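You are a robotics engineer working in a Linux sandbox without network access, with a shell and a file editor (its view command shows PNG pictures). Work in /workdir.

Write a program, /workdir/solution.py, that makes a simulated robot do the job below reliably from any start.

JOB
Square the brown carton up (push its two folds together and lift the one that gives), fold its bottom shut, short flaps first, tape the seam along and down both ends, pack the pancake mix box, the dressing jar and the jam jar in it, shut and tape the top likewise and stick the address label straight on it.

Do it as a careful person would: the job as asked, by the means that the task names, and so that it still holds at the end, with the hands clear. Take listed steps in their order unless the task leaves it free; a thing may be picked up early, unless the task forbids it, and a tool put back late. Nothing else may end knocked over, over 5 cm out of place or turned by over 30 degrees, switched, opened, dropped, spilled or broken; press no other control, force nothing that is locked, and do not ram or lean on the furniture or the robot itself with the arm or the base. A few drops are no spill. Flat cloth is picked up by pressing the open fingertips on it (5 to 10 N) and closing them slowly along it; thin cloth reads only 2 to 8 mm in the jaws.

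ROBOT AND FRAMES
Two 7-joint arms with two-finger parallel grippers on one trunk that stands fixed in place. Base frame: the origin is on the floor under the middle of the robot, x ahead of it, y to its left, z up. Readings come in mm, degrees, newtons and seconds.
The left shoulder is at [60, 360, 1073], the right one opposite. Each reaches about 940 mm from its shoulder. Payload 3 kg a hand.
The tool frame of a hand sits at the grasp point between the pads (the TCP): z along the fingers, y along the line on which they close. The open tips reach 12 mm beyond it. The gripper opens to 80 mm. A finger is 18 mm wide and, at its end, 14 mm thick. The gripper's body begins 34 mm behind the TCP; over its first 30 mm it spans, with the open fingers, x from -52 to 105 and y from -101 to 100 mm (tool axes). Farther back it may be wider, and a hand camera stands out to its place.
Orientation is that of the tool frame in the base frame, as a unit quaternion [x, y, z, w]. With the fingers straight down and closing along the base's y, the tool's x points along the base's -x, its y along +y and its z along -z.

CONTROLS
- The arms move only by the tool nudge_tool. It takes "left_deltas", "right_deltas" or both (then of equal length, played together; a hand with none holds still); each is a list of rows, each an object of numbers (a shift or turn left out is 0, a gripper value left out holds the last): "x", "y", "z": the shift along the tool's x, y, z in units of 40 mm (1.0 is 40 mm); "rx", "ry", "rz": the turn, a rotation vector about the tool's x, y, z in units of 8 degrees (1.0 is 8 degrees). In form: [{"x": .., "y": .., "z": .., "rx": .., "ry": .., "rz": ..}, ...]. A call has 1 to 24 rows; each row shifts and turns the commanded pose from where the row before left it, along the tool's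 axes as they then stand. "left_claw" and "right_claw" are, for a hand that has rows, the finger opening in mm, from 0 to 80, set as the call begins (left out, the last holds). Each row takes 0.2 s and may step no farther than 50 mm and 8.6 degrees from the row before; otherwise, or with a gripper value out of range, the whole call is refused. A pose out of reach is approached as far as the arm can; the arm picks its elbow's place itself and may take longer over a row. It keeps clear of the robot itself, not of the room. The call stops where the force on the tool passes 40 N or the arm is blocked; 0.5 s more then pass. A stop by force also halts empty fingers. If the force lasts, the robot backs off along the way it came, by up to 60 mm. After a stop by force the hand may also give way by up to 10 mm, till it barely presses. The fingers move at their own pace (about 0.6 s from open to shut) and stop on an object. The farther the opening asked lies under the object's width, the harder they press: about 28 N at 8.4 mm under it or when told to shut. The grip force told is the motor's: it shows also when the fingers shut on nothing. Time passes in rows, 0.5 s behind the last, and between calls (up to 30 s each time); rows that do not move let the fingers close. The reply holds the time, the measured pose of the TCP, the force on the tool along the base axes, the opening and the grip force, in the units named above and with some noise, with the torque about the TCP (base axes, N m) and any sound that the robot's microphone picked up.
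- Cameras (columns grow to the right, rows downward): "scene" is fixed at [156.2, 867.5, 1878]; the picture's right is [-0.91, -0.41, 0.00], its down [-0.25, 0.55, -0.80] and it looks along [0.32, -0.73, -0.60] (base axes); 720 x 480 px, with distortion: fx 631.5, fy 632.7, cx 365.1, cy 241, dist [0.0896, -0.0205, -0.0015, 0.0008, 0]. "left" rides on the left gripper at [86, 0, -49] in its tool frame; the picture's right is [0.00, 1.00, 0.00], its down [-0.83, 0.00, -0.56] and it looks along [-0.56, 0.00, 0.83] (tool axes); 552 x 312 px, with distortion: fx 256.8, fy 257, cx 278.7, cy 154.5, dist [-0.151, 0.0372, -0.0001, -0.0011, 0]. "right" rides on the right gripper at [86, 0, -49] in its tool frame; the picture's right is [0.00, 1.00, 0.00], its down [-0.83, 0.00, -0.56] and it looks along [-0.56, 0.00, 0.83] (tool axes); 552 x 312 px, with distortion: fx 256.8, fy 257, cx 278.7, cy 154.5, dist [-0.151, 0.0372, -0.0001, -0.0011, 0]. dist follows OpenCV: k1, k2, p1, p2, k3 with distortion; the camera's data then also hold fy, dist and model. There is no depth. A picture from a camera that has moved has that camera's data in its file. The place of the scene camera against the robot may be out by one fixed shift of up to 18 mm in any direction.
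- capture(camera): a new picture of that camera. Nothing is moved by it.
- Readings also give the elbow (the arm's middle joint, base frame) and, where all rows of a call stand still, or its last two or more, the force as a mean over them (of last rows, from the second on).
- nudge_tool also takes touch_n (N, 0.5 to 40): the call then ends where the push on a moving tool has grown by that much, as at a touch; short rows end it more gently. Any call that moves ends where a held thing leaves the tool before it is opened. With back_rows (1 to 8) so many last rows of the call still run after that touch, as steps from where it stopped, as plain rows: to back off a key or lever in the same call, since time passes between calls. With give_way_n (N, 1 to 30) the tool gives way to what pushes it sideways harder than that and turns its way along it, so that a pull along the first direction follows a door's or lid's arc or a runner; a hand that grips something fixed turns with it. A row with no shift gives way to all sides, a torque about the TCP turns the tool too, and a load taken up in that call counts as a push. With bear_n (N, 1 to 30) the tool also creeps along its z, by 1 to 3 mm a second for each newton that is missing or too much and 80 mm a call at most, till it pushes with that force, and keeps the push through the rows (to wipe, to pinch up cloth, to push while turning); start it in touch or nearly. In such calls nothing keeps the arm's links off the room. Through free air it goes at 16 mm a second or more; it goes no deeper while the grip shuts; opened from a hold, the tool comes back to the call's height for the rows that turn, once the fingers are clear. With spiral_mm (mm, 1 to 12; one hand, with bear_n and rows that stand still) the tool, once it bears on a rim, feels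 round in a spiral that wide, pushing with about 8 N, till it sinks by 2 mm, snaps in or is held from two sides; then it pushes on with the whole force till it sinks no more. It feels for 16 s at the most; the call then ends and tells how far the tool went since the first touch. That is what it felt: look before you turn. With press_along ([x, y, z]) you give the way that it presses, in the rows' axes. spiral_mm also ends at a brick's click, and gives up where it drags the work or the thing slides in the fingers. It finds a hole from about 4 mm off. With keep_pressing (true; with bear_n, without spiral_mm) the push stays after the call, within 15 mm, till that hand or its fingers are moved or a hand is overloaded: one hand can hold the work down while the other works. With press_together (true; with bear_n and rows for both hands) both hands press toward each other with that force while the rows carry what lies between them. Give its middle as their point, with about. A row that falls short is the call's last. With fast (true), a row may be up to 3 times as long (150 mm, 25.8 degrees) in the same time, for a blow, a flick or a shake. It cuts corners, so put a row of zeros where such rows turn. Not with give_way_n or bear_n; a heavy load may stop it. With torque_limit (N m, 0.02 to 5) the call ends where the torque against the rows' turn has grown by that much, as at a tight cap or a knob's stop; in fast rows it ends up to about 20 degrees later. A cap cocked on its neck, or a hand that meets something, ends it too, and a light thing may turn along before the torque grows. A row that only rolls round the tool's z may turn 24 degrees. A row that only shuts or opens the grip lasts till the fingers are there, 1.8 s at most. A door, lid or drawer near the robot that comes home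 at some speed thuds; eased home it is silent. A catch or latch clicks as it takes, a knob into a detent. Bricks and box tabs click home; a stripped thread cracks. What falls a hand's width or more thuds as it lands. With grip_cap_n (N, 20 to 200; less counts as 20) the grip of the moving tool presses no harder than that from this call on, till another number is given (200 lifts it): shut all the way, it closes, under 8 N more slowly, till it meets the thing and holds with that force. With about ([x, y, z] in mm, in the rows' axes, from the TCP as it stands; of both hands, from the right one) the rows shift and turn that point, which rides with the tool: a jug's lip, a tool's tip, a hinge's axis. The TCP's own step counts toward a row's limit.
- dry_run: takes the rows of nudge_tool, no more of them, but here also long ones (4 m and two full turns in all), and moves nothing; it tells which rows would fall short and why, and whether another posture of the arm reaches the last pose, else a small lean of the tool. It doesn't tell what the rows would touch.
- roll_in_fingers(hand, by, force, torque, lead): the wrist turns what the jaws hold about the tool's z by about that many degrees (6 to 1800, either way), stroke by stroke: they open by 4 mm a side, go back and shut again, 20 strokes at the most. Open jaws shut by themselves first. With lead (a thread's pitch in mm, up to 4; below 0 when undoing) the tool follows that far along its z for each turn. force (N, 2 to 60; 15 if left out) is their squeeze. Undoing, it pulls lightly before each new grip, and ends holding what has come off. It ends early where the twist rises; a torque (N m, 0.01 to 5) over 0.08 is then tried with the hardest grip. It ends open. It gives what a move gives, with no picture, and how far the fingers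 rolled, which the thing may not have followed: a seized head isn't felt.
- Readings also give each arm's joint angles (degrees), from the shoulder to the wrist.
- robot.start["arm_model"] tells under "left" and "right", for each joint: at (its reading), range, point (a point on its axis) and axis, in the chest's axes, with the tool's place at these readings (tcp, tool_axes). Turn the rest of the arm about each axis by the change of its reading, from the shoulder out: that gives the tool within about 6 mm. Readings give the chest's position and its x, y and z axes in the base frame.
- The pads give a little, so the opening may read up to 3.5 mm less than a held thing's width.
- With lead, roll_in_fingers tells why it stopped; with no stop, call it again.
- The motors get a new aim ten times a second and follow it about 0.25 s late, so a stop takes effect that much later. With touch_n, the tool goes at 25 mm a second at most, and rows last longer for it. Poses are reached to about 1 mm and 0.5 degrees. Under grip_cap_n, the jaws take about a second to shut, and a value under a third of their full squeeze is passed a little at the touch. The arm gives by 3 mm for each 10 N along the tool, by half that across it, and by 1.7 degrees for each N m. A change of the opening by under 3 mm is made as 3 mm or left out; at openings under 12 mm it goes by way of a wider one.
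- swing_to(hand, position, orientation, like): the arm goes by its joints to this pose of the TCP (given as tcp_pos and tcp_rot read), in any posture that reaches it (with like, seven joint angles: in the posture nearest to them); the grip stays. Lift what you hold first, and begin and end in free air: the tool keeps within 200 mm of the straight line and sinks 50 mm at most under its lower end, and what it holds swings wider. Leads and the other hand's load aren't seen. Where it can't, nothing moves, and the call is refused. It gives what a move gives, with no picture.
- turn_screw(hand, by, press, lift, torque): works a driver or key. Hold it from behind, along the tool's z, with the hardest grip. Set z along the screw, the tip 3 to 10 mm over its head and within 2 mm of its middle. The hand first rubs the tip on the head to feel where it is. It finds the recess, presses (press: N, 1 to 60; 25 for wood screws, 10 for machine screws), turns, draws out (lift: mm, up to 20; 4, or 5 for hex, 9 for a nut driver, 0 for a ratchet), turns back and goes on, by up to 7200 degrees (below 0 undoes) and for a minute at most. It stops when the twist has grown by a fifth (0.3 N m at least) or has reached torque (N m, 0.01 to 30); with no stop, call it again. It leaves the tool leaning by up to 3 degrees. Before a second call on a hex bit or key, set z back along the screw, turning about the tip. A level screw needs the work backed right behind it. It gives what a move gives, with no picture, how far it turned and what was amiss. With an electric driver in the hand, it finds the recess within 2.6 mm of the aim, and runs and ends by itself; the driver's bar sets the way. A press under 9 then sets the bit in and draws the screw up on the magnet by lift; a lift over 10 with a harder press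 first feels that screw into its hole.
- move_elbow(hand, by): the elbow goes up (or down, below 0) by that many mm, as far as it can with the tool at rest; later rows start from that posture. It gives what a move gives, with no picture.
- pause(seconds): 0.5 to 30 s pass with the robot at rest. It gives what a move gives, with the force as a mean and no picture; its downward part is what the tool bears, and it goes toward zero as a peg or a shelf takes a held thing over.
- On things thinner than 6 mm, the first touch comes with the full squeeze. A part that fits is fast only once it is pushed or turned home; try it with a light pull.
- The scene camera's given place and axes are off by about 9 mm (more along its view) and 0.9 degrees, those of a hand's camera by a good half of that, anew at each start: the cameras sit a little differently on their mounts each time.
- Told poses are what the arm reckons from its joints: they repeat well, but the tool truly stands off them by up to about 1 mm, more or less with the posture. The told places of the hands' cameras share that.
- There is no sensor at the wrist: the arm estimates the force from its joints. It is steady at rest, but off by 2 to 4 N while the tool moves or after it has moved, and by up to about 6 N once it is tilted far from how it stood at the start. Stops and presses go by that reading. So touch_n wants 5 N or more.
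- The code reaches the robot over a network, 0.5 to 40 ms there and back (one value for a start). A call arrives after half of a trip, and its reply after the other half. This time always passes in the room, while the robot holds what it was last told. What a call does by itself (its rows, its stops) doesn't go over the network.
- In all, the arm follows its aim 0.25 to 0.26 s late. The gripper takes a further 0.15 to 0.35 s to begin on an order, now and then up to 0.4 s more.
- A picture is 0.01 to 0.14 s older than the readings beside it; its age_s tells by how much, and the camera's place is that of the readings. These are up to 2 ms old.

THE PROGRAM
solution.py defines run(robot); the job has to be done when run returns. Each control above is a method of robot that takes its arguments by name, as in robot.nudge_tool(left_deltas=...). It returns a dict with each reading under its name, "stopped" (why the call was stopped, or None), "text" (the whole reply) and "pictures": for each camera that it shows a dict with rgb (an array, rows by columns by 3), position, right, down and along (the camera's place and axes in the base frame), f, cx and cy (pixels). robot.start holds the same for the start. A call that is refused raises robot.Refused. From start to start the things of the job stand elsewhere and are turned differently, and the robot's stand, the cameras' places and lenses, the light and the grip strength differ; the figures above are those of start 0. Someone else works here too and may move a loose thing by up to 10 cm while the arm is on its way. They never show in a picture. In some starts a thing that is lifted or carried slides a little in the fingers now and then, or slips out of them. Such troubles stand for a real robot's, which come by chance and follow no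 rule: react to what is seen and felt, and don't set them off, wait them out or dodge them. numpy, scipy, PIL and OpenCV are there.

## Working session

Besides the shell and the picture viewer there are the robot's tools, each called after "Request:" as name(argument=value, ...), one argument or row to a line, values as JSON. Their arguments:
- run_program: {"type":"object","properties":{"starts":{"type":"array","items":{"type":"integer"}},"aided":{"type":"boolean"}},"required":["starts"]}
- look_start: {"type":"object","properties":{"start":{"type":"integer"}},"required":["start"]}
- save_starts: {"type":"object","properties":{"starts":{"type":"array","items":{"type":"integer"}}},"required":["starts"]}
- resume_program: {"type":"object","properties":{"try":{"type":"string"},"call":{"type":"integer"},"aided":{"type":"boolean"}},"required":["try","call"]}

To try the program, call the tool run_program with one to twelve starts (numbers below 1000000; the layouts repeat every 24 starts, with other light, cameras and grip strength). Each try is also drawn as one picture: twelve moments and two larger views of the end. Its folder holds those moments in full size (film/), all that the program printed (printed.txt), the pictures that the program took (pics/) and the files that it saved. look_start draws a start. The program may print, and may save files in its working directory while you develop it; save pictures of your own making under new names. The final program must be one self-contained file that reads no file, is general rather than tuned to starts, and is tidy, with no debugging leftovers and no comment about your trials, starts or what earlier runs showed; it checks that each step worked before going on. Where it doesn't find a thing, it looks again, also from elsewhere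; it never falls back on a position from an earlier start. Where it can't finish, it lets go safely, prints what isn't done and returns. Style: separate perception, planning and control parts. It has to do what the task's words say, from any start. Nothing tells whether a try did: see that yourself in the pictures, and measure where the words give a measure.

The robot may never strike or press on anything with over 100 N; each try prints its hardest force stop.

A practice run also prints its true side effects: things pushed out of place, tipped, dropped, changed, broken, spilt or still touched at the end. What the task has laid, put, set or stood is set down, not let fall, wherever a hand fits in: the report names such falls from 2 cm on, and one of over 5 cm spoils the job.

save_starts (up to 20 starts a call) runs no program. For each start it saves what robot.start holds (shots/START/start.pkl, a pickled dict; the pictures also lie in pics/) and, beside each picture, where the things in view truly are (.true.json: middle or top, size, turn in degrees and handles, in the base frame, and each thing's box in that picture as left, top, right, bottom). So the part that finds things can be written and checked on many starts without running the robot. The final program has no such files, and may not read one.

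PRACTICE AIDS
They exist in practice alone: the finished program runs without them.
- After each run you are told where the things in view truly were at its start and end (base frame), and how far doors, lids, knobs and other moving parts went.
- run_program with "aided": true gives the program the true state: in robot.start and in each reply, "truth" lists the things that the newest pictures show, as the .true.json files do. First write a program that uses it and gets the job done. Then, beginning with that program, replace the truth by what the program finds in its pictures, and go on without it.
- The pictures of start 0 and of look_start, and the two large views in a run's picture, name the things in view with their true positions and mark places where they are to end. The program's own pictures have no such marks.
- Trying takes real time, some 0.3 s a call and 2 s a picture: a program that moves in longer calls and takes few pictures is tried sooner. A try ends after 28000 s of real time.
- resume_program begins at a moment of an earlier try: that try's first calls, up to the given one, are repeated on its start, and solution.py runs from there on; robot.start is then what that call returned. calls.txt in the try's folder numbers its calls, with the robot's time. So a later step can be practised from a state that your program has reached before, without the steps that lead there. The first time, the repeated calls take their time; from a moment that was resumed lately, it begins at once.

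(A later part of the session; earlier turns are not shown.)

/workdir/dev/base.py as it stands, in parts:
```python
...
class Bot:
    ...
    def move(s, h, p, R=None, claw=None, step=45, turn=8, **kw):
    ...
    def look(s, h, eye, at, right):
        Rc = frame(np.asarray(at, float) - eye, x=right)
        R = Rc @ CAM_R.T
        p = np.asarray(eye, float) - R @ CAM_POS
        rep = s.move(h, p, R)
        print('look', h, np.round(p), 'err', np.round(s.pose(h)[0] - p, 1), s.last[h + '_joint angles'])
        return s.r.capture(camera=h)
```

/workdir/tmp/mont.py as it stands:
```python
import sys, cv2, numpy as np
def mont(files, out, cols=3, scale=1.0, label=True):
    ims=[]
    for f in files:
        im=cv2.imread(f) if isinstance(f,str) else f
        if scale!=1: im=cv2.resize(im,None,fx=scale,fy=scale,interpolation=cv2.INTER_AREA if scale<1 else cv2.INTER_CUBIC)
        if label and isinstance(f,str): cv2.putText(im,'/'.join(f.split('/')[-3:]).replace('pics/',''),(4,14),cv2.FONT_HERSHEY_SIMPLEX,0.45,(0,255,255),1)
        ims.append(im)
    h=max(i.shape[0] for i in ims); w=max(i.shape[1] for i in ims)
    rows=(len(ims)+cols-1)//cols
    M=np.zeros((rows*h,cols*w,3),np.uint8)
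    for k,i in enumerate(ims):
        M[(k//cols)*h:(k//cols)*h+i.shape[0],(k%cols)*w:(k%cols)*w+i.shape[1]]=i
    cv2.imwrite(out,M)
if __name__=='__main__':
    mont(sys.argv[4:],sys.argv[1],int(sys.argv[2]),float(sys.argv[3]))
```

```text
truly, at the end (base frame, mm): pancake mix box middle [639.0, 30.0, 761.0], turned 61.0 degrees; brown carton inside top [621.0, -228.0, 818.0], turned -91.0 degrees; dressing jar middle [672.0, -77.0, 772.0], turned 80.0 degrees; jam jar middle [811.0, -58.0, 772.0], turned 18.0 degrees; address label middle [715.0, -578.0, 815.0], turned -97.0 degrees; label feeder middle [741.0, -581.0, 777.0], turned -97.0 degrees; brown carton right wall middle [663.0, -408.0, 744.0], turned to 2.0 degrees (shut 90.0, open 0.0); brown carton right top flap middle [748.0, -409.0, 744.0], turned to -0.0 degrees (shut 90.0, open 0.0); brown carton back wall middle [663.0, -378.0, 751.0], turned to 178.0 degrees (shut 90.0, open 0.0); brown carton right bottom flap middle [578.0, -407.0, 744.0], turned to -0.0 degrees (shut 90.0, open 0.0); brown carton back top flap middle [752.0, -379.0, 751.0], turned to 0.0 degrees (shut 90.0, open 0.0); brown carton back bottom flap middle [574.0, -377.0, 751.0], turned to 0.0 degrees (shut 90.0, open 0.0); red tape gun middle [928.0, -597.0, 769.0], turned 95.0 degrees
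truly, parts that move: brown carton back bottom flap turns from 90 (shut) to 0 (open) degrees: 0 at the start, 0 to 0 on the way, 0 at the end; brown carton right bottom flap turns from 90 (shut) to 0 (open) degrees: -0 at the start, -0 to -0 on the way, -0 at the end; brown carton right wall turns from 90 (shut) to 0 (open) degrees: 2 at the start, 2 to 2 on the way, 2 at the end; brown carton back wall turns from 90 (shut) to 0 (open) degrees: 178 at the start, 178 to 178 on the way, 178 at the end; brown carton front bottom flap turns from 90 (shut) to 0 (open) degrees: 0 at the start, 0 to 0 on the way, 0 at the end; brown carton right top flap turns from 90 (shut) to 0 (open) degrees: -0 at the start, -0 to -0 on the way, -0 at the end; brown carton back top flap turns from 90 (shut) to 0 (open) degrees: 0 at the start, 0 to 0 on the way, 0 at the end; brown carton left bottom flap turns from 90 (shut) to 0 (open) degrees: 0 at the start, 0 to 0 on the way, 0 at the end
look right [ 675. -565. 1086.] err [-1.2 -0.5  1.2] [-17.3, 15.0, -1.2, 97.2, 0.1, 64.6, -0.4]

start 4: the program ran to its end; ended at 2 s after 2 calls; force stops 0; side effects: none; picture: runs/005_start4/film.png
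truly, at the start (base frame, mm): brown carton middle [666.0, -200.0, 742.0], turned -49.0 degrees; pancake mix box middle [408.0, -7.0, 761.0], turned -57.0 degrees; brown carton inside top [633.0, -229.0, 818.0], turned -49.0 degrees; dressing jar middle [501.0, -95.0, 772.0], turned -74.0 degrees; jam jar middle [581.0, 86.0, 772.0], turned 9.0 degrees; address label middle [922.0, -452.0, 815.0], turned -58.0 degrees; brown carton left bottom flap middle [583.0, -233.0, 748.0], turned to 0.0 degrees (shut 90.0, open 0.0); brown carton front bottom flap middle [599.0, -258.0, 742.0], turned to 0.0 degrees (shut 90.0, open 0.0); brown carton back bottom flap middle [698.0, -372.0, 751.0], turned to 0.0 degrees (shut 90.0, open 0.0); brown carton left wall middle [647.0, -177.0, 748.0], turned to 2.0 degrees (shut 90.0, open 0.0)
truly, at the end (base frame, mm): brown carton middle [666.0, -200.0, 742.0], turned -49.0 degrees; pancake mix box middle [408.0, -7.0, 761.0], turned -57.0 degrees; brown carton inside top [633.0, -229.0, 818.0], turned -49.0 degrees; dressing jar middle [501.0, -95.0, 772.0], turned -74.0 degrees; jam jar middle [581.0, 86.0, 772.0], turned 9.0 degrees; address label middle [922.0, -452.0, 815.0], turned -58.0 degrees; brown carton back bottom flap middle [698.0, -372.0, 751.0], turned to 0.0 degrees (shut 90.0, open 0.0); brown carton right bottom flap middle [720.0, -392.0, 744.0], turned to -0.0 degrees (shut 90.0, open 0.0); brown carton back wall middle [765.0, -313.0, 751.0], turned to 178.0 degrees (shut 90.0, open 0.0); brown carton right wall middle [785.0, -336.0, 744.0], turned to 2.0 degrees (shut 90.0, open 0.0); label feeder middle [944.0, -438.0, 777.0], turned -58.0 degrees; brown carton back top flap middle [832.0, -255.0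, 751.0], turned to 0.0 degrees (shut 90.0, open 0.0); brown carton front bottom flap middle [599.0, -258.0, 742.0], turned to 0.0 degrees (shut 90.0, open 0.0); brown carton right top flap middle [849.0, -280.0, 744.0], turned to -0.0 degrees (shut 90.0, open 0.0); brown carton left bottom flap middle [583.0, -233.0, 748.0], turned to 0.0 degrees (shut 90.0, open 0.0); brown carton left wall middle [647.0, -177.0, 748.0], turned to 2.0 degrees (shut 90.0, open 0.0)
truly, parts that move: brown carton left bottom flap turns from 90 (shut) to 0 (open) degrees: 0 at the start, 0 to 0 on the way, 0 at the end; brown carton front bottom flap turns from 90 (shut) to 0 (open) degrees: 0 at the start, 0 to 0 on the way, 0 at the end; brown carton back bottom flap turns from 90 (shut) to 0 (open) degrees: 0 at the start, 0 to 0 on the way, 0 at the end; brown carton left wall turns from 90 (shut) to 0 (open) degrees: 2 at the start, 2 to 2 on the way, 2 at the end; brown carton right bottom flap turns from 90 (shut) to 0 (open) degrees: -0 at the start, -0 to -0 on the way, -0 at the end; brown carton back wall turns from 90 (shut) to 0 (open) degrees: 178 at the start, 178 to 178 on the way, 178 at the end; brown carton right wall turns from 90 (shut) to 0 (open) degrees: 2 at the start, 2 to 2 on the way, 2 at the end; brown carton back top flap turns from 90 (shut) to 0 (open) degrees: 0 at the start, 0 to 0 on the way, 0 at the end
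look right [ 705. -429. 1086.] err [-0.1  0.2  0.9] [-6.2, 15.2, 0.1, 96.9, 0.1, 64.8, -0.2]

start 5: the program ran to its end; ended at 2 s after 2 calls; force stops 0; side effects: none; picture: runs/005_start5/film.png
truly, at the start (base frame, mm): brown carton middle [681.0, -242.0, 742.0], turned -102.0 degrees; pancake mix box middle [648.0, -35.0, 761.0], turned 104.0 degrees; brown carton inside top [637.0, -233.0, 818.0], turned -102.0 degrees; dressing jar middle [801.0, -81.0, 772.0], turned 121.0 degrees; jam jar middle [775.0, 87.0, 772.0], turned 156.0 degrees; address label middle [646.0, -572.0, 815.0], turned -94.0 degrees; brown carton back bottom flap middle [563.0, -371.0, 751.0], turned to 0.0 degrees (shut 90.0, open 0.0); brown carton right bottom flap middle [561.0, -401.0, 744.0], turned to -0.0 degrees (shut 90.0, open 0.0); brown carton front bottom flap middle [594.0, -224.0, 742.0], turned to 0.0 degrees (shut 90.0, open 0.0); brown carton back wall middle [650.0, -389.0, 751.0], turned to 178.0 degrees (shut 90.0, open 0.0); brown carton left bottom flap middle [604.0, -196.0, 748.0], turned to 0.0 degrees (shut 90.0, open 0.0); brown carton left wall middle [687.0, -213.0, 748.0], turned to 2.0 degrees (shut 90.0, open 0.0); label feeder middle [672.0, -574.0, 777.0], turned -94.0 degrees; brown carton back top flap middle [737.0, -407.0, 751.0], turned to 0.0 degrees (shut 90.0, open 0.0)
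truly, at the end (base frame, mm): brown carton middle [681.0, -242.0, 742.0], turned -102.0 degrees; pancake mix box middle [648.0, -35.0, 761.0], turned 104.0 degrees; brown carton inside top [637.0, -233.0, 818.0], turned -102.0 degrees; dressing jar middle [801.0, -81.0, 772.0], turned 121.0 degrees; jam jar middle [775.0, 87.0, 772.0], turned 156.0 degrees; address label middle [646.0, -572.0, 815.0], turned -94.0 degrees; label feeder middle [672.0, -574.0, 777.0], turned -94.0 degrees; brown carton right wall middle [644.0, -419.0, 744.0], turned to 2.0 degrees (shut 90.0, open 0.0); brown carton back top flap middle [737.0, -407.0, 751.0], turned to 0.0 degrees (shut 90.0, open 0.0); brown carton back wall middle [650.0, -389.0, 751.0], turned to 178.0 degrees (shut 90.0, open 0.0); brown carton right bottom flap middle [561.0, -401.0, 744.0], turned to -0.0 degrees (shut 90.0, open 0.0); brown carton back bottom flap middle [563.0, -371.0, 751.0], turned to 0.0 degrees (shut 90.0, open 0.0); brown carton left bottom flap middle [604.0, -196.0, 748.0], turned to 0.0 degrees (shut 90.0, open 0.0); red tape gun middle [951.0, -591.0, 769.0], turned 89.0 degrees; brown carton front bottom flap middle [594.0, -224.0, 742.0], turned to 0.0 degrees (shut 90.0, open 0.0)
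truly, parts that move: brown carton back bottom flap turns from 90 (shut) to 0 (open) degrees: 0 at the start, 0 to 0 on the way, 0 at the end; brown carton right bottom flap turns from 90 (shut) to 0 (open) degrees: -0 at the start, -0 to -0 on the way, -0 at the end; brown carton front bottom flap turns from 90 (shut) to 0 (open) degrees: 0 at the start, 0 to 0 on the way, 0 at the end; brown carton back wall turns from 90 (shut) to 0 (open) degrees: 178 at the start, 178 to 178 on the way, 178 at the end; brown carton left bottom flap turns from 90 (shut) to 0 (open) degrees: 0 at the start, 0 to 0 on the way, 0 at the end; brown carton left wall turns from 90 (shut) to 0 (open) degrees: 2 at the start, 2 to 2 on the way, 2 at the end; brown carton back top flap turns from 90 (shut) to 0 (open) degrees: 0 at the start, 0 to 0 on the way, 0 at the end; brown carton right wall turns from 90 (shut) to 0 (open) degrees: 2 at the start, 2 to 2 on the way, 2 at the end
look right [ 670. -581. 1086.] err [ 0.2 -0.2 -0.3] [-13.2, 15.5, -7.5, 96.7, 2.1, 64.8, -1.3]

start 6: the program ran to its end; ended at 3 s after 2 calls; force stops 0; side effects: none; picture: runs/005_start6/film.png
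truly, at the start (base frame, mm): brown carton middle [646.0, -202.0, 742.0], turned -43.0 degrees; pancake mix box middle [486.0, -88.0, 761.0], turned -27.0 degrees; brown carton inside top [616.0, -235.0, 818.0], turned -43.0 degrees; dressing jar middle [479.0, 50.0, 772.0], turned -35.0 degrees; jam jar middle [585.0, 0.0, 772.0], turned -43.0 degrees; address label middle [910.0, -423.0, 815.0], turned -27.0 degrees; leaflet middle [776.0, 71.0, 885.0], turned -44.0 degrees; brown carton left bottom flap middle [567.0, -245.0, 748.0], turned to 0.0 degrees (shut 90.0, open 0.0); brown carton left top flap middle [682.0, -119.0, 748.0], turned to 0.0 degrees (shut 90.0, open 0.0); brown carton front bottom flap middle [586.0, -268.0, 742.0], turned to 0.0 degrees (shut 90.0, open 0.0); brown carton front top flap middle [707.0, -137.0, 742.0], turned to 0.0 degrees (shut 90.0, open 0.0); brown carton left wall middle [624.0, -182.0, 748.0], turned to 2.0 degrees (shut 90.0, open 0.0); brown carton back bottom flap middle [697.0, -369.0, 751.0], turned to 0.0 degrees (shut 90.0, open 0.0)
truly, at the end (base frame, mm): brown carton middle [646.0, -202.0, 742.0], turned -43.0 degrees; pancake mix box middle [486.0, -88.0, 761.0], turned -27.0 degrees; brown carton inside top [616.0, -235.0, 818.0], turned -43.0 degrees; dressing jar middle [479.0, 50.0, 772.0], turned -35.0 degrees; jam jar middle [585.0, 0.0, 772.0], turned -43.0 degrees; address label middle [910.0, -423.0, 815.0], turned -27.0 degrees; leaflet middle [776.0, 71.0, 885.0], turned -44.0 degrees; brown carton back bottom flap middle [697.0, -369.0, 751.0], turned to 0.0 degrees (shut 90.0, open 0.0); brown carton right bottom flap middle [722.0, -387.0, 744.0], turned to -0.0 degrees (shut 90.0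, open 0.0); brown carton back wall middle [757.0, -304.0, 751.0], turned to 178.0 degrees (shut 90.0, open 0.0); brown carton right wall middle [779.0, -324.0, 744.0], turned to 2.0 degrees (shut 90.0, open 0.0); label feeder middle [922.0, -400.0, 777.0], turned -27.0 degrees; brown carton left top flap middle [682.0, -119.0, 748.0], turned to 0.0 degrees (shut 90.0, open 0.0); brown carton front bottom flap middle [586.0, -268.0, 742.0], turned to 0.0 degrees (shut 90.0, open 0.0); brown carton back top flap middle [817.0, -238.0, 751.0], turned to 0.0 degrees (shut 90.0, open 0.0); brown carton left bottom flap middle [567.0, -245.0, 748.0], turned to 0.0 degrees (shut 90.0, open 0.0)
truly, parts that move: brown carton left bottom flap turns from 90 (shut) to 0 (open) degrees: 0 at the start, 0 to 0 on the way, 0 at the end; brown carton left top flap turns from 90 (shut) to 0 (open) degrees: 0 at the start, 0 to 0 on the way, 0 at the end; brown carton front bottom flap turns from 90 (shut) to 0 (open) degrees: 0 at the start, 0 to 0 on the way, 0 at the end; brown carton front top flap turns from 90 (shut) to 0 (open) degrees: 0 at the start, 0 to 0 on the way, 0 at the end; brown carton left wall turns from 90 (shut) to 0 (open) degrees: 2 at the start, 2 to 2 on the way, 2 at the end; brown carton back bottom flap turns from 90 (shut) to 0 (open) degrees: 0 at the start, 0 to 0 on the way, 0 at the end; brown carton right bottom flap turns from 90 (shut) to 0 (open) degrees: -0 at the start, -0 to -0 on the way, -0 at the end; brown carton back wall turns from 90 (shut) to 0 (open) degrees: 178 at the start, 178 to 178 on the way, 178 at the end
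look right [ 707. -408. 1086.] err [-0.7 -0.2  1.4] [-2.8, 15.1, -1.7, 97.0, 0.5, 64.8, -0.2]

start 10: the program ran to its end; ended at 2 s after 2 calls; force stops 0; side effects: none; picture: runs/005_start10/film.png
truly, at the start (base frame, mm): brown carton middle [681.0, -280.0, 742.0], turned -62.0 degrees; pancake mix box middle [621.0, 47.0, 761.0], turned -8.0 degrees; brown carton inside top [642.0, -301.0, 818.0], turned -62.0 degrees; dressing jar middle [804.0, -62.0, 772.0], turned 24.0 degrees; jam jar middle [730.0, 26.0, 772.0], turned 54.0 degrees; address label middle [661.0, -644.0, 815.0], turned -69.0 degrees; brown carton left bottom flap middle [592.0, -293.0, 748.0], turned to 0.0 degrees (shut 90.0, open 0.0); brown carton front bottom flap middle [603.0, -322.0, 742.0], turned to 0.0 degrees (shut 90.0, open 0.0)
truly, at the end (base frame, mm): brown carton middle [681.0, -280.0, 742.0], turned -62.0 degrees; pancake mix box middle [621.0, 47.0, 761.0], turned -8.0 degrees; brown carton inside top [642.0, -301.0, 818.0], turned -62.0 degrees; dressing jar middle [804.0, -62.0, 772.0], turned 24.0 degrees; jam jar middle [730.0, 26.0, 772.0], turned 54.0 degrees; address label middle [661.0, -644.0, 815.0], turned -69.0 degrees; label feeder middle [685.0, -635.0, 777.0], turned -69.0 degrees; brown carton back bottom flap middle [672.0, -454.0, 751.0], turned to 0.0 degrees (shut 90.0, open 0.0); brown carton back wall middle [751.0, -413.0, 751.0], turned to 178.0 degrees (shut 90.0, open 0.0); red tape gun middle [929.0, -555.0, 769.0], turned 90.0 degrees
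truly, parts that move: brown carton left bottom flap turns from 90 (shut) to 0 (open) degrees: 0 at the start, 0 to 0 on the way, 0 at the end; brown carton front bottom flap turns from 90 (shut) to 0 (open) degrees: 0 at the start, 0 to 0 on the way, 0 at the end; brown carton back bottom flap turns from 90 (shut) to 0 (open) degrees: 0 at the start, 0 to 0 on the way, 0 at the end; brown carton back wall turns from 90 (shut) to 0 (open) degrees: 178 at the start, 178 to 178 on the way, 178 at the end
look right [ 646. -637. 1086.] err [-0.4 -0.6 -0.1] [-14.6, 15.5, -12.1, 97.0, 3.8, 64.6, -2.5]

start 12: the program ran to its end; ended at 2 s after 2 calls; force stops 0; side effects: none; picture: runs/005_start12/film.png
truly, at the start (base frame, mm): brown carton middle [659.0, -230.0, 742.0], turned -91.0 degrees; pancake mix box middle [613.0, -52.0, 761.0], turned 0.0 degrees; brown carton inside top [614.0, -229.0, 818.0], turned -91.0 degrees; dressing jar middle [806.0, -34.0, 772.0], turned 122.0 degrees; jam jar middle [630.0, 37.0, 772.0], turned -76.0 degrees; address label middle [688.0, -590.0, 815.0], turned -88.0 degrees; brown carton back bottom flap middle [569.0, -379.0, 751.0], turned to 0.0 degrees (shut 90.0, open 0.0); brown carton back wall middle [657.0, -380.0, 751.0], turned to 178.0 degrees (shut 90.0, open 0.0); brown carton front bottom flap middle [570.0, -229.0, 742.0], turned to 0.0 degrees (shut 90.0, open 0.0); brown carton left bottom flap middle [574.0, -199.0, 748.0], turned to 0.0 degrees (shut 90.0, open 0.0); brown carton left wall middle [659.0, -200.0, 748.0], turned to 2.0 degrees (shut 90.0, open 0.0); brown carton back top flap middle [746.0, -381.0, 751.0], turned to 0.0 degrees (shut 90.0, open 0.0); label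 feeder middle [714.0, -589.0, 777.0], turned -88.0 degrees; brown carton front top flap middle [748.0, -231.0, 742.0], turned to 0.0 degrees (shut 90.0, open 0.0); brown carton left top flap middle [744.0, -201.0, 748.0], turned to 0.0 degrees (shut 90.0, open 0.0)
truly, at the end (base frame, mm): brown carton middle [659.0, -230.0, 742.0], turned -91.0 degrees; pancake mix box middle [613.0, -52.0, 761.0], turned 0.0 degrees; brown carton inside top [614.0, -229.0, 818.0], turned -91.0 degrees; dressing jar middle [806.0, -34.0, 772.0], turned 122.0 degrees; jam jar middle [630.0, 37.0, 772.0], turned -76.0 degrees; address label middle [688.0, -590.0, 815.0], turned -88.0 degrees; label feeder middle [714.0, -589.0, 777.0], turned -88.0 degrees; brown carton left bottom flap middle [574.0, -199.0, 748.0], turned to 0.0 degrees (shut 90.0, open 0.0); brown carton right wall middle [657.0, -410.0, 744.0], turned to 2.0 degrees (shut 90.0, open 0.0); brown carton right top flap middle [742.0, -411.0, 744.0], turned to -0.0 degrees (shut 90.0, open 0.0); brown carton back wall middle [657.0, -380.0, 751.0], turned to 178.0 degrees (shut 90.0, open 0.0); brown carton front bottom flap middle [570.0, -229.0, 742.0], turned to 0.0 degrees (shut 90.0, open 0.0); brown carton back top flap middle [746.0, -381.0, 751.0], turned to 0.0 degrees (shut 90.0, open 0.0); brown carton left wall middle [659.0, -200.0, 748.0], turned to 2.0 degrees (shut 90.0, open 0.0); brown carton back bottom flap middle [569.0, -379.0, 751.0], turned to 0.0 degrees (shut 90.0, open 0.0); red tape gun middle [942.0, -519.0, 769.0], turned 94.0 degrees
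truly, parts that move: brown carton back bottom flap turns from 90 (shut) to 0 (open) degrees: 0 at the start, 0 to 0 on the way, 0 at the end; brown carton back wall turns from 90 (shut) to 0 (open) degrees: 178 at the start, 178 to 178 on the way, 178 at the end; brown carton front bottom flap turns from 90 (shut) to 0 (open) degrees: 0 at the start, 0 to 0 on the way, 0 at the end; brown carton left bottom flap turns from 90 (shut) to 0 (open) degrees: 0 at the start, 0 to 0 on the way, 0 at the end; brown carton left wall turns from 90 (shut) to 0 (open) degrees: 2 at the start, 2 to 2 on the way, 2 at the end; brown carton back top flap turns from 90 (shut) to 0 (open) degrees: 0 at the start, 0 to 0 on the way, 0 at the end; brown carton front top flap turns from 90 (shut) to 0 (open) degrees: 0 at the start, 0 to 0 on the way, 0 at the end; brown carton left top flap turns from 90 (shut) to 0 (open) degrees: 0 at the start, 0 to 0 on the way, 0 at the end
look right [ 669. -583. 1086.] err [ 0.1 -0.5  0.3] [-12.5, 15.4, -8.6, 96.9, 2.7, 64.7, -1.6]

start 13: the program ran to its end; ended at 2 s after 2 calls; force stops 0; side effects: none; picture: runs/005_start13/film.png
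truly, at the start (base frame, mm): brown carton middle [655.0, -188.0, 742.0], turned -38.0 degrees; pancake mix box middle [486.0, -70.0, 761.0], turned 90.0 degrees; brown carton inside top [628.0, -224.0, 818.0], turned -38.0 degrees; dressing jar middle [587.0, -11.0, 772.0], turned -2.0 degrees; jam jar middle [498.0, 86.0, 772.0], turned 21.0 degrees; address label middle [899.0, -417.0, 815.0], turned -55.0 degrees; leaflet middle [744.0, 78.0, 885.0], turned -38.0 degrees; brown carton left top flap middle [683.0, -103.0, 748.0], turned to 0.0 degrees (shut 90.0, open 0.0); brown carton left wall middle [631.0, -170.0, 748.0], turned to 2.0 degrees (shut 90.0, open 0.0); brown carton left bottom flap middle [580.0, -237.0, 748.0], turned to 0.0 degrees (shut 90.0, open 0.0); brown carton front bottom flap middle [601.0, -259.0, 742.0], turned to 0.0 degrees (shut 90.0, open 0.0); brown carton front top flap middle [710.0, -118.0, 742.0], turned to 0.0 degrees (shut 90.0, open 0.0); brown carton back bottom flap middle [720.0, -350.0, 751.0], turned to 0.0 degrees (shut 90.0, open 0.0); brown carton right bottom flap middle [746.0, -366.0, 744.0], turned to -0.0 degrees (shut 90.0, open 0.0)
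truly, at the end (base frame, mm): brown carton middle [655.0, -188.0, 742.0], turned -38.0 degrees; pancake mix box middle [486.0, -70.0, 761.0], turned 90.0 degrees; brown carton inside top [628.0, -224.0, 818.0], turned -38.0 degrees; dressing jar middle [587.0, -11.0, 772.0], turned -2.0 degrees; jam jar middle [498.0, 86.0, 772.0], turned 21.0 degrees; address label middle [899.0, -417.0, 815.0], turned -55.0 degrees; leaflet middle [744.0, 78.0, 885.0], turned -38.0 degrees; brown carton back bottom flap middle [720.0, -350.0, 751.0], turned to 0.0 degrees (shut 90.0, open 0.0); brown carton right bottom flap middle [746.0, -366.0, 744.0], turned to -0.0 degrees (shut 90.0, open 0.0); brown carton left top flap middle [683.0, -103.0, 748.0], turned to 0.0 degrees (shut 90.0, open 0.0); brown carton left wall middle [631.0, -170.0, 748.0], turned to 2.0 degrees (shut 90.0, open 0.0); brown carton back wall middle [774.0, -280.0, 751.0], turned to 178.0 degrees (shut 90.0, open 0.0); brown carton front top flap middle [710.0, -118.0, 742.0], turned to 0.0 degrees (shut 90.0, open 0.0); label feeder middle [921.0, -402.0, 777.0], turned -55.0 degrees; brown carton left bottom flap middle [580.0, -237.0, 748.0], turned to 0.0 degrees (shut 90.0, open 0.0); brown carton front bottom flap middle [601.0, -259.0, 742.0], turned to 0.0 degrees (shut 90.0, open 0.0)
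truly, parts that move: brown carton left top flap turns from 90 (shut) to 0 (open) degrees: 0 at the start, 0 to 0 on the way, 0 at the end; brown carton left wall turns from 90 (shut) to 0 (open) degrees: 2 at the start, 2 to 2 on the way, 2 at the end; brown carton left bottom flap turns from 90 (shut) to 0 (open) degrees: 0 at the start, 0 to 0 on the way, 0 at the end; brown carton front bottom flap turns from 90 (shut) to 0 (open) degrees: 0 at the start, 0 to 0 on the way, 0 at the end; brown carton front top flap turns from 90 (shut) to 0 (open) degrees: 0 at the start, 0 to 0 on the way, 0 at the end; brown carton back bottom flap turns from 90 (shut) to 0 (open) degrees: 0 at the start, 0 to 0 on the way, 0 at the end; brown carton right bottom flap turns from 90 (shut) to 0 (open) degrees: -0 at the start, -0 to -0 on the way, -0 at the end; brown carton back wall turns from 90 (shut) to 0 (open) degrees: 178 at the start, 178 to 178 on the way, 178 at the end
look right [ 707. -404. 1086.] err [0.2 0.5 0.6] [-1.6, 15.4, -2.6, 96.6, 1.0, 65.0, -0.8]

start 15: the program ran to its end; ended at 2 s after 2 calls; force stops 0; side effects: none; picture: runs/005_start15/film.png
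truly, at the start (base frame, mm): brown carton middle [679.0, -294.0, 742.0], turned -80.0 degrees; pancake mix box middle [665.0, 43.0, 761.0], turned 87.0 degrees; brown carton inside top [635.0, -302.0, 818.0], turned -80.0 degrees; dressing jar middle [762.0, 36.0, 772.0], turned 27.0 degrees; jam jar middle [787.0, -50.0, 772.0], turned 74.0 degrees; address label middle [693.0, -642.0, 815.0], turned -106.0 degrees; brown carton back bottom flap middle [616.0, -457.0, 751.0], turned to 0.0 degrees (shut 90.0, open 0.0); brown carton right bottom flap middle [625.0, -486.0, 744.0], turned to -0.0 degrees (shut 90.0, open 0.0); brown carton front bottom flap middle [591.0, -309.0, 742.0], turned to 0.0 degrees (shut 90.0, open 0.0); brown carton left bottom flap middle [590.0, -279.0, 748.0], turned to 0.0 degrees (shut 90.0, open 0.0); brown carton back wall middle [703.0, -442.0, 751.0], turned to 178.0 degrees (shut 90.0, open 0.0); label feeder middle [718.0, -649.0, 777.0], turned -106.0 degrees; brown carton left wall middle [674.0, -265.0, 748.0], turned to 2.0 degrees (shut 90.0, open 0.0); leaflet middle [931.0, -157.0, 885.0], turned -94.0 degrees; brown carton back top flap middle [791.0, -428.0, 751.0], turned to 0.0 degrees (shut 90.0, open 0.0)
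truly, at the end (base frame, mm): brown carton middle [679.0, -294.0, 742.0], turned -80.0 degrees; pancake mix box middle [665.0, 43.0, 761.0], turned 87.0 degrees; brown carton inside top [635.0, -302.0, 818.0], turned -80.0 degrees; dressing jar middle [762.0, 36.0, 772.0], turned 27.0 degrees; jam jar middle [787.0, -50.0, 772.0], turned 74.0 degrees; address label middle [693.0, -642.0, 815.0], turned -106.0 degrees; label feeder middle [718.0, -649.0, 777.0], turned -106.0 degrees; brown carton back bottom flap middle [616.0, -457.0, 751.0], turned to 0.0 degrees (shut 90.0, open 0.0); brown carton back wall middle [703.0, -442.0, 751.0], turned to 178.0 degrees (shut 90.0, open 0.0); brown carton back top flap middle [791.0, -428.0, 751.0], turned to 0.0 degrees (shut 90.0, open 0.0); red tape gun middle [913.0, -555.0, 769.0], turned 75.0 degrees; leaflet middle [931.0, -157.0, 885.0], turned -94.0 degrees; brown carton left wall middle [674.0, -265.0, 748.0], turned to 2.0 degrees (shut 90.0, open 0.0); brown carton left bottom flap middle [590.0, -279.0, 748.0], turned to 0.0 degrees (shut 90.0, open 0.0)
truly, parts that move: brown carton back bottom flap turns from 90 (shut) to 0 (open) degrees: 0 at the start, 0 to 0 on the way, 0 at the end; brown carton right bottom flap turns from 90 (shut) to 0 (open) degrees: -0 at the start, -0 to -0 on the way, -0 at the end; brown carton front bottom flap turns from 90 (shut) to 0 (open) degrees: 0 at the start, 0 to 0 on the way, 0 at the end; brown carton left bottom flap turns from 90 (shut) to 0 (open) degrees: 0 at the start, 0 to 0 on the way, 0 at the end; brown carton back wall turns from 90 (shut) to 0 (open) degrees: 178 at the start, 178 to 178 on the way, 178 at the end; brown carton left wall turns from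 90 (shut) to 0 (open) degrees: 2 at the start, 2 to 2 on the way, 2 at the end; brown carton back top flap turns from 90 (shut) to 0 (open) degrees: 0 at the start, 0 to 0 on the way, 0 at the end
look right [ 653. -624. 1086.] err [0.5 0.1 0.2] [-22.0, 15.4, -2.3, 96.7, 0.8, 64.7, -0.5]

start 16: the program ran to its end; ended at 2 s after 2 calls; force stops 0; side effects: none; picture: runs/005_start16/film.png
truly, at the start (base frame, mm): brown carton middle [679.0, -221.0, 742.0], turned -81.0 degrees; pancake mix box middle [802.0, -12.0, 761.0], turned 102.0 degrees; brown carton inside top [635.0, -228.0, 818.0], turned -81.0 degrees; dressing jar middle [611.0, 5.0, 772.0], turned -25.0 degrees; jam jar middle [703.0, -24.0, 772.0], turned 148.0 degrees; address label middle [651.0, -586.0, 815.0], turned -117.0 degrees; brown carton back bottom flap middle [615.0, -383.0, 751.0], turned to 0.0 degrees (shut 90.0, open 0.0); brown carton back wall middle [702.0, -369.0, 751.0], turned to 178.0 degrees (shut 90.0, open 0.0); brown carton front bottom flap middle [591.0, -235.0, 742.0], turned to 0.0 degrees (shut 90.0, open 0.0); brown carton left bottom flap middle [590.0, -205.0, 748.0], turned to 0.0 degrees (shut 90.0, open 0.0); label feeder middle [674.0, -598.0, 777.0], turned -117.0 degrees; brown carton left wall middle [674.0, -191.0, 748.0], turned to 2.0 degrees (shut 90.0, open 0.0); brown carton back top flap middle [790.0, -355.0, 751.0], turned to 0.0 degrees (shut 90.0, open 0.0); brown carton front top flap middle [767.0, -207.0, 742.0], turned to 0.0 degrees (shut 90.0, open 0.0); brown carton left top flap middle [758.0, -178.0, 748.0], turned to 0.0 degrees (shut 90.0, open 0.0)
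truly, at the end (base frame, mm): brown carton middle [679.0, -221.0, 742.0], turned -81.0 degrees; pancake mix box middle [802.0, -12.0, 761.0], turned 102.0 degrees; brown carton inside top [635.0, -228.0, 818.0], turned -81.0 degrees; dressing jar middle [611.0, 5.0, 772.0], turned -25.0 degrees; jam jar middle [703.0, -24.0, 772.0], turned 148.0 degrees; address label middle [651.0, -586.0, 815.0], turned -117.0 degrees; label feeder middle [674.0, -598.0, 777.0], turned -117.0 degrees; brown carton right bottom flap middle [623.0, -412.0, 744.0], turned to -0.0 degrees (shut 90.0, open 0.0); red tape gun middle [900.0, -583.0, 769.0], turned 84.0 degrees; brown carton back bottom flap middle [615.0, -383.0, 751.0], turned to 0.0 degrees (shut 90.0, open 0.0); brown carton back wall middle [702.0, -369.0, 751.0], turned to 178.0 degrees (shut 90.0, open 0.0); brown carton back top flap middle [790.0, -355.0, 751.0], turned to 0.0 degrees (shut 90.0, open 0.0)
truly, parts that move: brown carton back bottom flap turns from 90 (shut) to 0 (open) degrees: 0 at the start, 0 to 0 on the way, 0 at the end; brown carton back wall turns from 90 (shut) to 0 (open) degrees: 178 at the start, 178 to 178 on the way, 178 at the end; brown carton front bottom flap turns from 90 (shut) to 0 (open) degrees: 0 at the start, 0 to 0 on the way, 0 at the end; brown carton left bottom flap turns from 90 (shut) to 0 (open) degrees: 0 at the start, 0 to 0 on the way, 0 at the end; brown carton left wall turns from 90 (shut) to 0 (open) degrees: 2 at the start, 2 to 2 on the way, 2 at the end; brown carton back top flap turns from 90 (shut) to 0 (open) degrees: 0 at the start, 0 to 0 on the way, 0 at the end; brown carton front top flap turns from 90 (shut) to 0 (open) degrees: 0 at the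 start, 0 to 0 on the way, 0 at the end; brown carton left top flap turns from 90 (shut) to 0 (open) degrees: 0 at the start, 0 to 0 on the way, 0 at the end
look right [ 666. -592. 1086.] err [ 0.1 -0.5  0.1] [-12.9, 15.4, -9.0, 97.0, 2.5, 64.6, -1.5]
```

```bash
cd /workdir; ls runs/005_start0 runs/005_start0/pics; python3 - <<'E'
import json,numpy as np
for s in [0, 1, 2, 3, 4, 5, 6, 10, 12, 13, 15, 16]:
    for t in json.load(open(f'runs/005_start{s}/truth.json')):
        if 'gun' in t['name']:
            print(s,t['centre'],t['yaw'],t['handles'],round(np.linalg.norm(np.array(t['handles'][0])-[60,-360,1073])),round(np.linalg.norm(np.array(t['centre'])-[60,-360,1073])))
E
python3 tmp/mont.py tmp/m1.png 3 1 runs/005_start{0,1,2,4,5,6,12,13,16}/pics/002_right.png
```

```text
runs/005_start0:
calls.txt
film
film.png
pics
printed.txt
solution.py
truth.json

runs/005_start0/pics:
000_left.json
000_left.png
000_right.json
000_right.png
000_scene.json
000_scene.png
002_right.json
002_right.png
0 [887.0, -614.0, 769.0] 82.0 [[891.0, -709.0, 769.0]] 951 917
1 [894.0, -526.0, 769.0] 65.0 [[870.0, -618.0, 769.0]] 903 903
3 [928.0, -597.0, 769.0] 95.0 [[954.0, -689.0, 769.0]] 1000 950
5 [951.0, -591.0, 769.0] 89.0 [[966.0, -685.0, 769.0]] 1009 969
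10 [929.0, -555.0, 769.0] 90.0 [[947.0, -648.0, 769.0]] 981 941
12 [942.0, -519.0, 769.0] 94.0 [[967.0, -611.0, 769.0]] 989 946
15 [913.0, -555.0, 769.0] 75.0 [[906.0, -650.0, 769.0]] 945 926
16 [900.0, -583.0, 769.0] 84.0 [[907.0, -678.0, 769.0]] 954 921
```

View /workdir/tmp/m1.png

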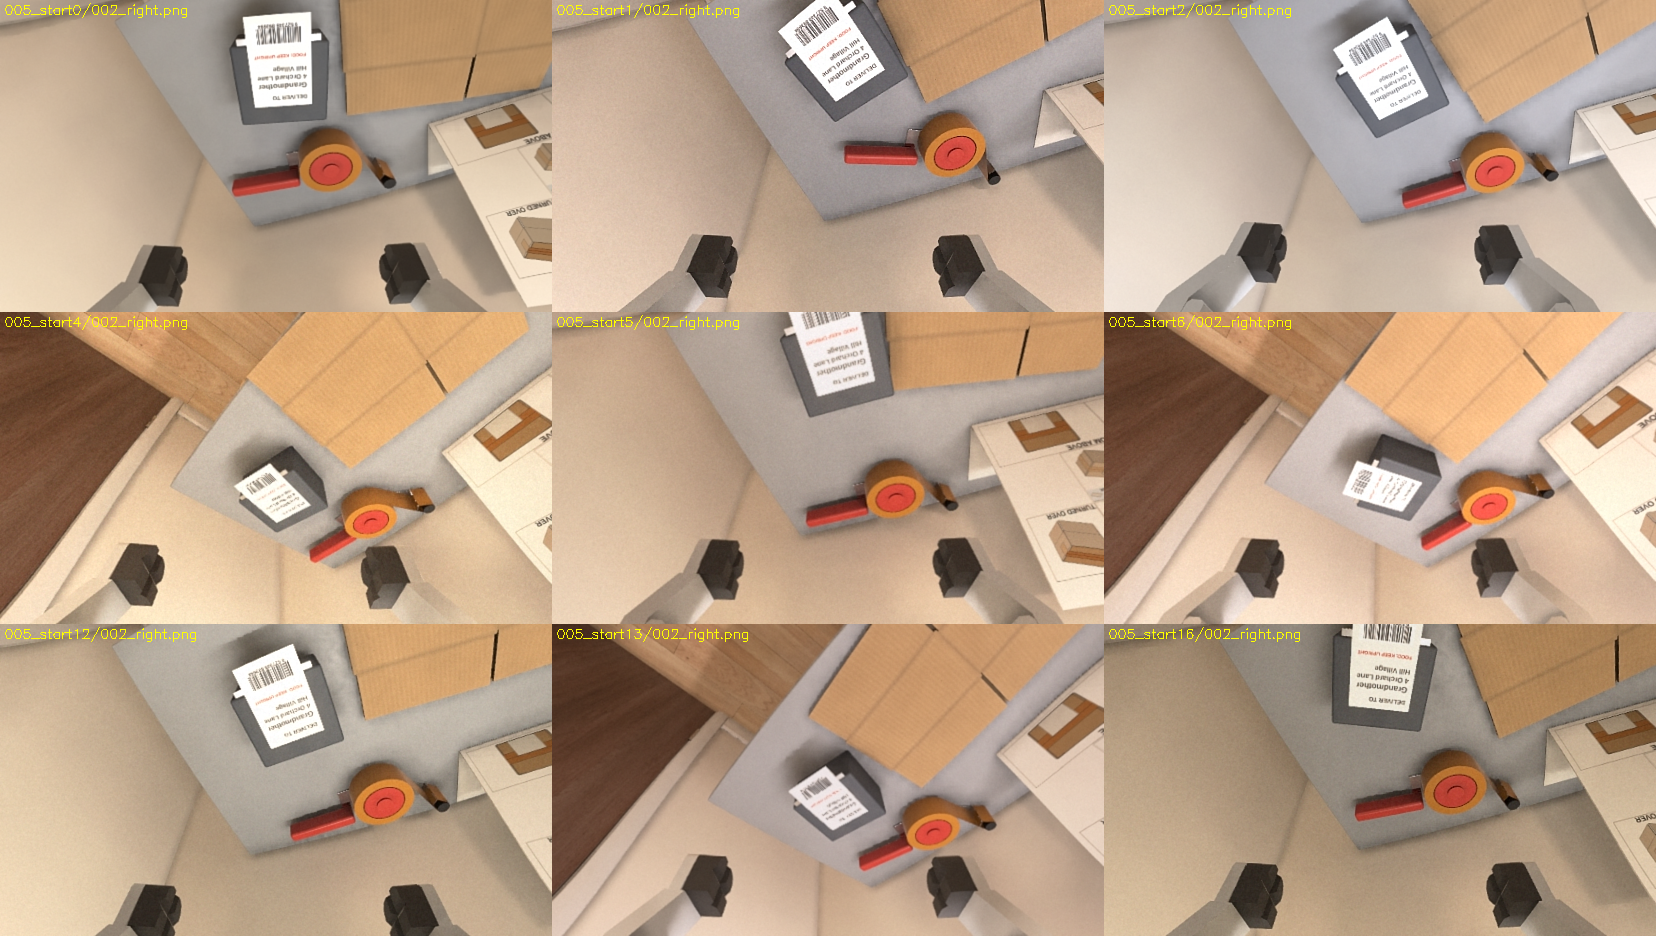

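```bash
cd /workdir
cat > dev/kin.py <<'E'
import numpy as np, pickle
from scipy.spatial.transform import Rotation as Rot
_m = pickle.load(open('/workdir/shots/0/start.pkl','rb'))
CHEST=np.array([0,0,1073.])
def rodr(a,t):
    K=np.array([[0,-a[2],a[1]],[a[2],0,-a[0]],[-a[1],a[0],0]])
    return np.eye(3)+np.sin(t)*K+(1-np.cos(t))*K@K
class Arm:
    def __init__(s,h,model=None):
        m=(model or _m['arm_model'])[h]
        s.at=np.array(m['at']); s.rng=np.array(m['range']); s.pt=np.array(m['point'])+CHEST
        s.ax=np.array(m['axis']); s.ax/=np.linalg.norm(s.ax,axis=1)[:,None]
        s.tcp=np.array(m['tcp'])+CHEST; s.R=np.array(m['tool_axes']).T
    def fk(s,q):
        R=np.eye(3);t=np.zeros(3);P=[];A=[]
        for i in range(7):
            a=R@s.ax[i];p=R@s.pt[i]+t;P.append(p);A.append(a)
            Q=rodr(a,np.radians(q[i]-s.at[i])); R=Q@R; t=Q@(t-p)+p
        return R@s.tcp+t,R@s.R,np.array(P),np.array(A)
    def ik(s,p,R,q0=None,it=60,margin=3,null=0.02):
        q=np.array(s.at if q0 is None else q0,float); mid=s.rng.mean(1); half=(s.rng[:,1]-s.rng[:,0])/2
        for k in range(it):
            x,Q,P,A=s.fk(q)
            e=np.r_[(p-x)/300,Rot.from_matrix(R@Q.T).as_rotvec()]
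            if np.linalg.norm(e)<1e-3 and k>3: break
            J=np.vstack([np.cross(A,x-P).T/300,A.T])
            free=np.ones(7)
            for _ in range(3):
                Jf=J*free
                Ji=Jf.T@np.linalg.inv(Jf@Jf.T+1e-3*np.eye(6))
                dq=np.degrees(Ji@e)+free*((np.eye(7)-Ji@Jf)@(-null*half*((q-mid)/half)**5*5))
                dq*=min(1,15/max(1e-9,np.abs(dq).max()))
                bad=((q+dq<s.rng[:,0]+margin)&(dq<0))|((q+dq>s.rng[:,1]-margin)&(dq>0))
                if not (bad&(free>0)).any(): break
                free[bad]=0
            q=np.clip(q+dq,s.rng[:,0]+margin,s.rng[:,1]-margin)
        x,Q,P,A=s.fk(q)
        return q,np.linalg.norm(p-x),np.degrees(np.linalg.norm(Rot.from_matrix(R@Q.T).as_rotvec()))
ARM={h:Arm(h) for h in('left','right')}
E
cat dev/base.py > solution.py; cat >> solution.py <<'E'

def run(robot):
    b = Bot(robot)
    b.move('left', [450, 300, 1100])
    g = np.array([925, -420, 769.])
    b.look('right', [680, -420, 1000], g + [0, -60, 0], [0, 1, 0])
    b.look('right', [790, -420, 950], g, [0, 1, 0])
    b.look('right', [770, -400, 880], g, [0, 1, 0])
    b.look('right', [800, -520, 980], g + [-20, -100, 0], [0, 1, 0])
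    b.look('right', [760, -300, 900], g, [0.6, 1, 0])
    b.look('right', [800, -300, 880], g, [1, 1, 0])
E
```

```text
(no output)
```

Request:
run_program(
  starts=[1],
)

```text
start 1: the program ran to its end; ended at 13 s after 13 calls; force stops 0; side effects: none; picture: runs/006_start1/film.png
truly, at the start (base frame, mm): brown carton middle [647.0, -283.0, 742.0], turned -81.0 degrees; pancake mix box middle [620.0, -51.0, 761.0], turned -74.0 degrees; brown carton inside top [603.0, -290.0, 818.0], turned -81.0 degrees; dressing jar middle [750.0, -15.0, 772.0], turned -46.0 degrees; jam jar middle [732.0, -99.0, 772.0], turned -108.0 degrees; address label middle [657.0, -616.0, 815.0], turned -76.0 degrees; brown carton front bottom flap middle [559.0, -297.0, 742.0], turned to 0.0 degrees (shut 90.0, open 0.0); brown carton left bottom flap middle [558.0, -267.0, 748.0], turned to 0.0 degrees (shut 90.0, open 0.0); brown carton back bottom flap middle [582.0, -445.0, 751.0], turned to 0.0 degrees (shut 90.0, open 0.0); brown carton right bottom flap middle [591.0, -474.0, 744.0], turned to -0.0 degrees (shut 90.0, open 0.0); brown carton left wall middle [642.0, -253.0, 748.0], turned to 2.0 degrees (shut 90.0, open 0.0); brown carton back wall middle [670.0, -431.0, 751.0], turned to 178.0 degrees (shut 90.0, open 0.0)
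truly, at the end (base frame, mm): brown carton middle [647.0, -283.0, 742.0], turned -81.0 degrees; pancake mix box middle [620.0, -51.0, 761.0], turned -74.0 degrees; brown carton inside top [603.0, -290.0, 818.0], turned -81.0 degrees; dressing jar middle [750.0, -15.0, 772.0], turned -46.0 degrees; jam jar middle [732.0, -99.0, 772.0], turned -108.0 degrees; address label middle [657.0, -616.0, 815.0], turned -76.0 degrees; red tape gun middle [894.0, -526.0, 769.0], turned 65.0 degrees; brown carton back top flap middle [758.0, -417.0, 751.0], turned to 0.0 degrees (shut 90.0, open 0.0); brown carton front top flap middle [734.0, -269.0, 742.0], turned to 0.0 degrees (shut 90.0, open 0.0); brown carton left top flap middle [726.0, -240.0, 748.0], turned to 0.0 degrees (shut 90.0, open 0.0); brown carton back wall middle [670.0, -431.0, 751.0], turned to 178.0 degrees (shut 90.0, open 0.0); leaflet middle [954.0, -95.0, 885.0], turned -91.0 degrees; brown carton left wall middle [642.0, -253.0, 748.0], turned to 2.0 degrees (shut 90.0, open 0.0); label feeder middle [682.0, -609.0, 777.0], turned -76.0 degrees; brown carton back bottom flap middle [582.0, -445.0, 751.0], turned to 0.0 degrees (shut 90.0, open 0.0); brown carton front bottom flap middle [559.0, -297.0, 742.0], turned to 0.0 degrees (shut 90.0, open 0.0)
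truly, parts that move: brown carton front bottom flap turns from 90 (shut) to 0 (open) degrees: 0 at the start, 0 to 0 on the way, 0 at the end; brown carton left bottom flap turns from 90 (shut) to 0 (open) degrees: 0 at the start, 0 to 0 on the way, 0 at the end; brown carton back bottom flap turns from 90 (shut) to 0 (open) degrees: 0 at the start, 0 to 0 on the way, 0 at the end; brown carton right bottom flap turns from 90 (shut) to 0 (open) degrees: -0 at the start, -0 to -0 on the way, -0 at the end; brown carton left wall turns from 90 (shut) to 0 (open) degrees: 2 at the start, 2 to 2 on the way, 2 at the end; brown carton back wall turns from 90 (shut) to 0 (open) degrees: 178 at the start, 178 to 178 on the way, 178 at the end; brown carton back top flap turns from 90 (shut) to 0 (open) degrees: 0 at the start, 0 to 0 on the way, 0 at the end; brown carton front top flap turns from 90 (shut) to 0 (open) degrees: 0 at the start, 0 to 0 on the way, 0 at the end
look right [ 773. -436.  971.] err [-0.1 -0.3  0.7] [-6.5, 29.3, 1.8, 95.7, -11.6, 43.3, 9.3]
look right [ 878. -420.  905.] err [-2.7 -1.2  2. ] [-5.5, 72.9, 5.0, 26.2, -5.4, 78.0, -3.1]
look right [ 867. -409.  864.] err [ 0.6 -0.   0.3] [-2.7, 52.7, -0.7, 75.2, -6.2, 31.8, 6.1]
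look right [ 878. -520.  920.] err [ -5.6  46.7 -23.9] [-8.2, 71.5, 1.9, 30.4, -3.3, 74.1, -5.3]
look right [ 841. -356.  888.] err [ 0.1 -1.1  0.4] [12.8, 47.0, -13.8, 82.2, -10.4, 35.6, 46.8]
look right [ 871. -368.  869.] err [0.6 1.6 1.3] [11.7, 55.6, -14.8, 69.8, -7.1, 39.8, 53.8]
```

```bash
cd /workdir; python3 tmp/mont.py tmp/m1.png 2 1.5 $(ls runs/006_start1/pics/*_right.png | tail -6)
```

```text
(no output)
```

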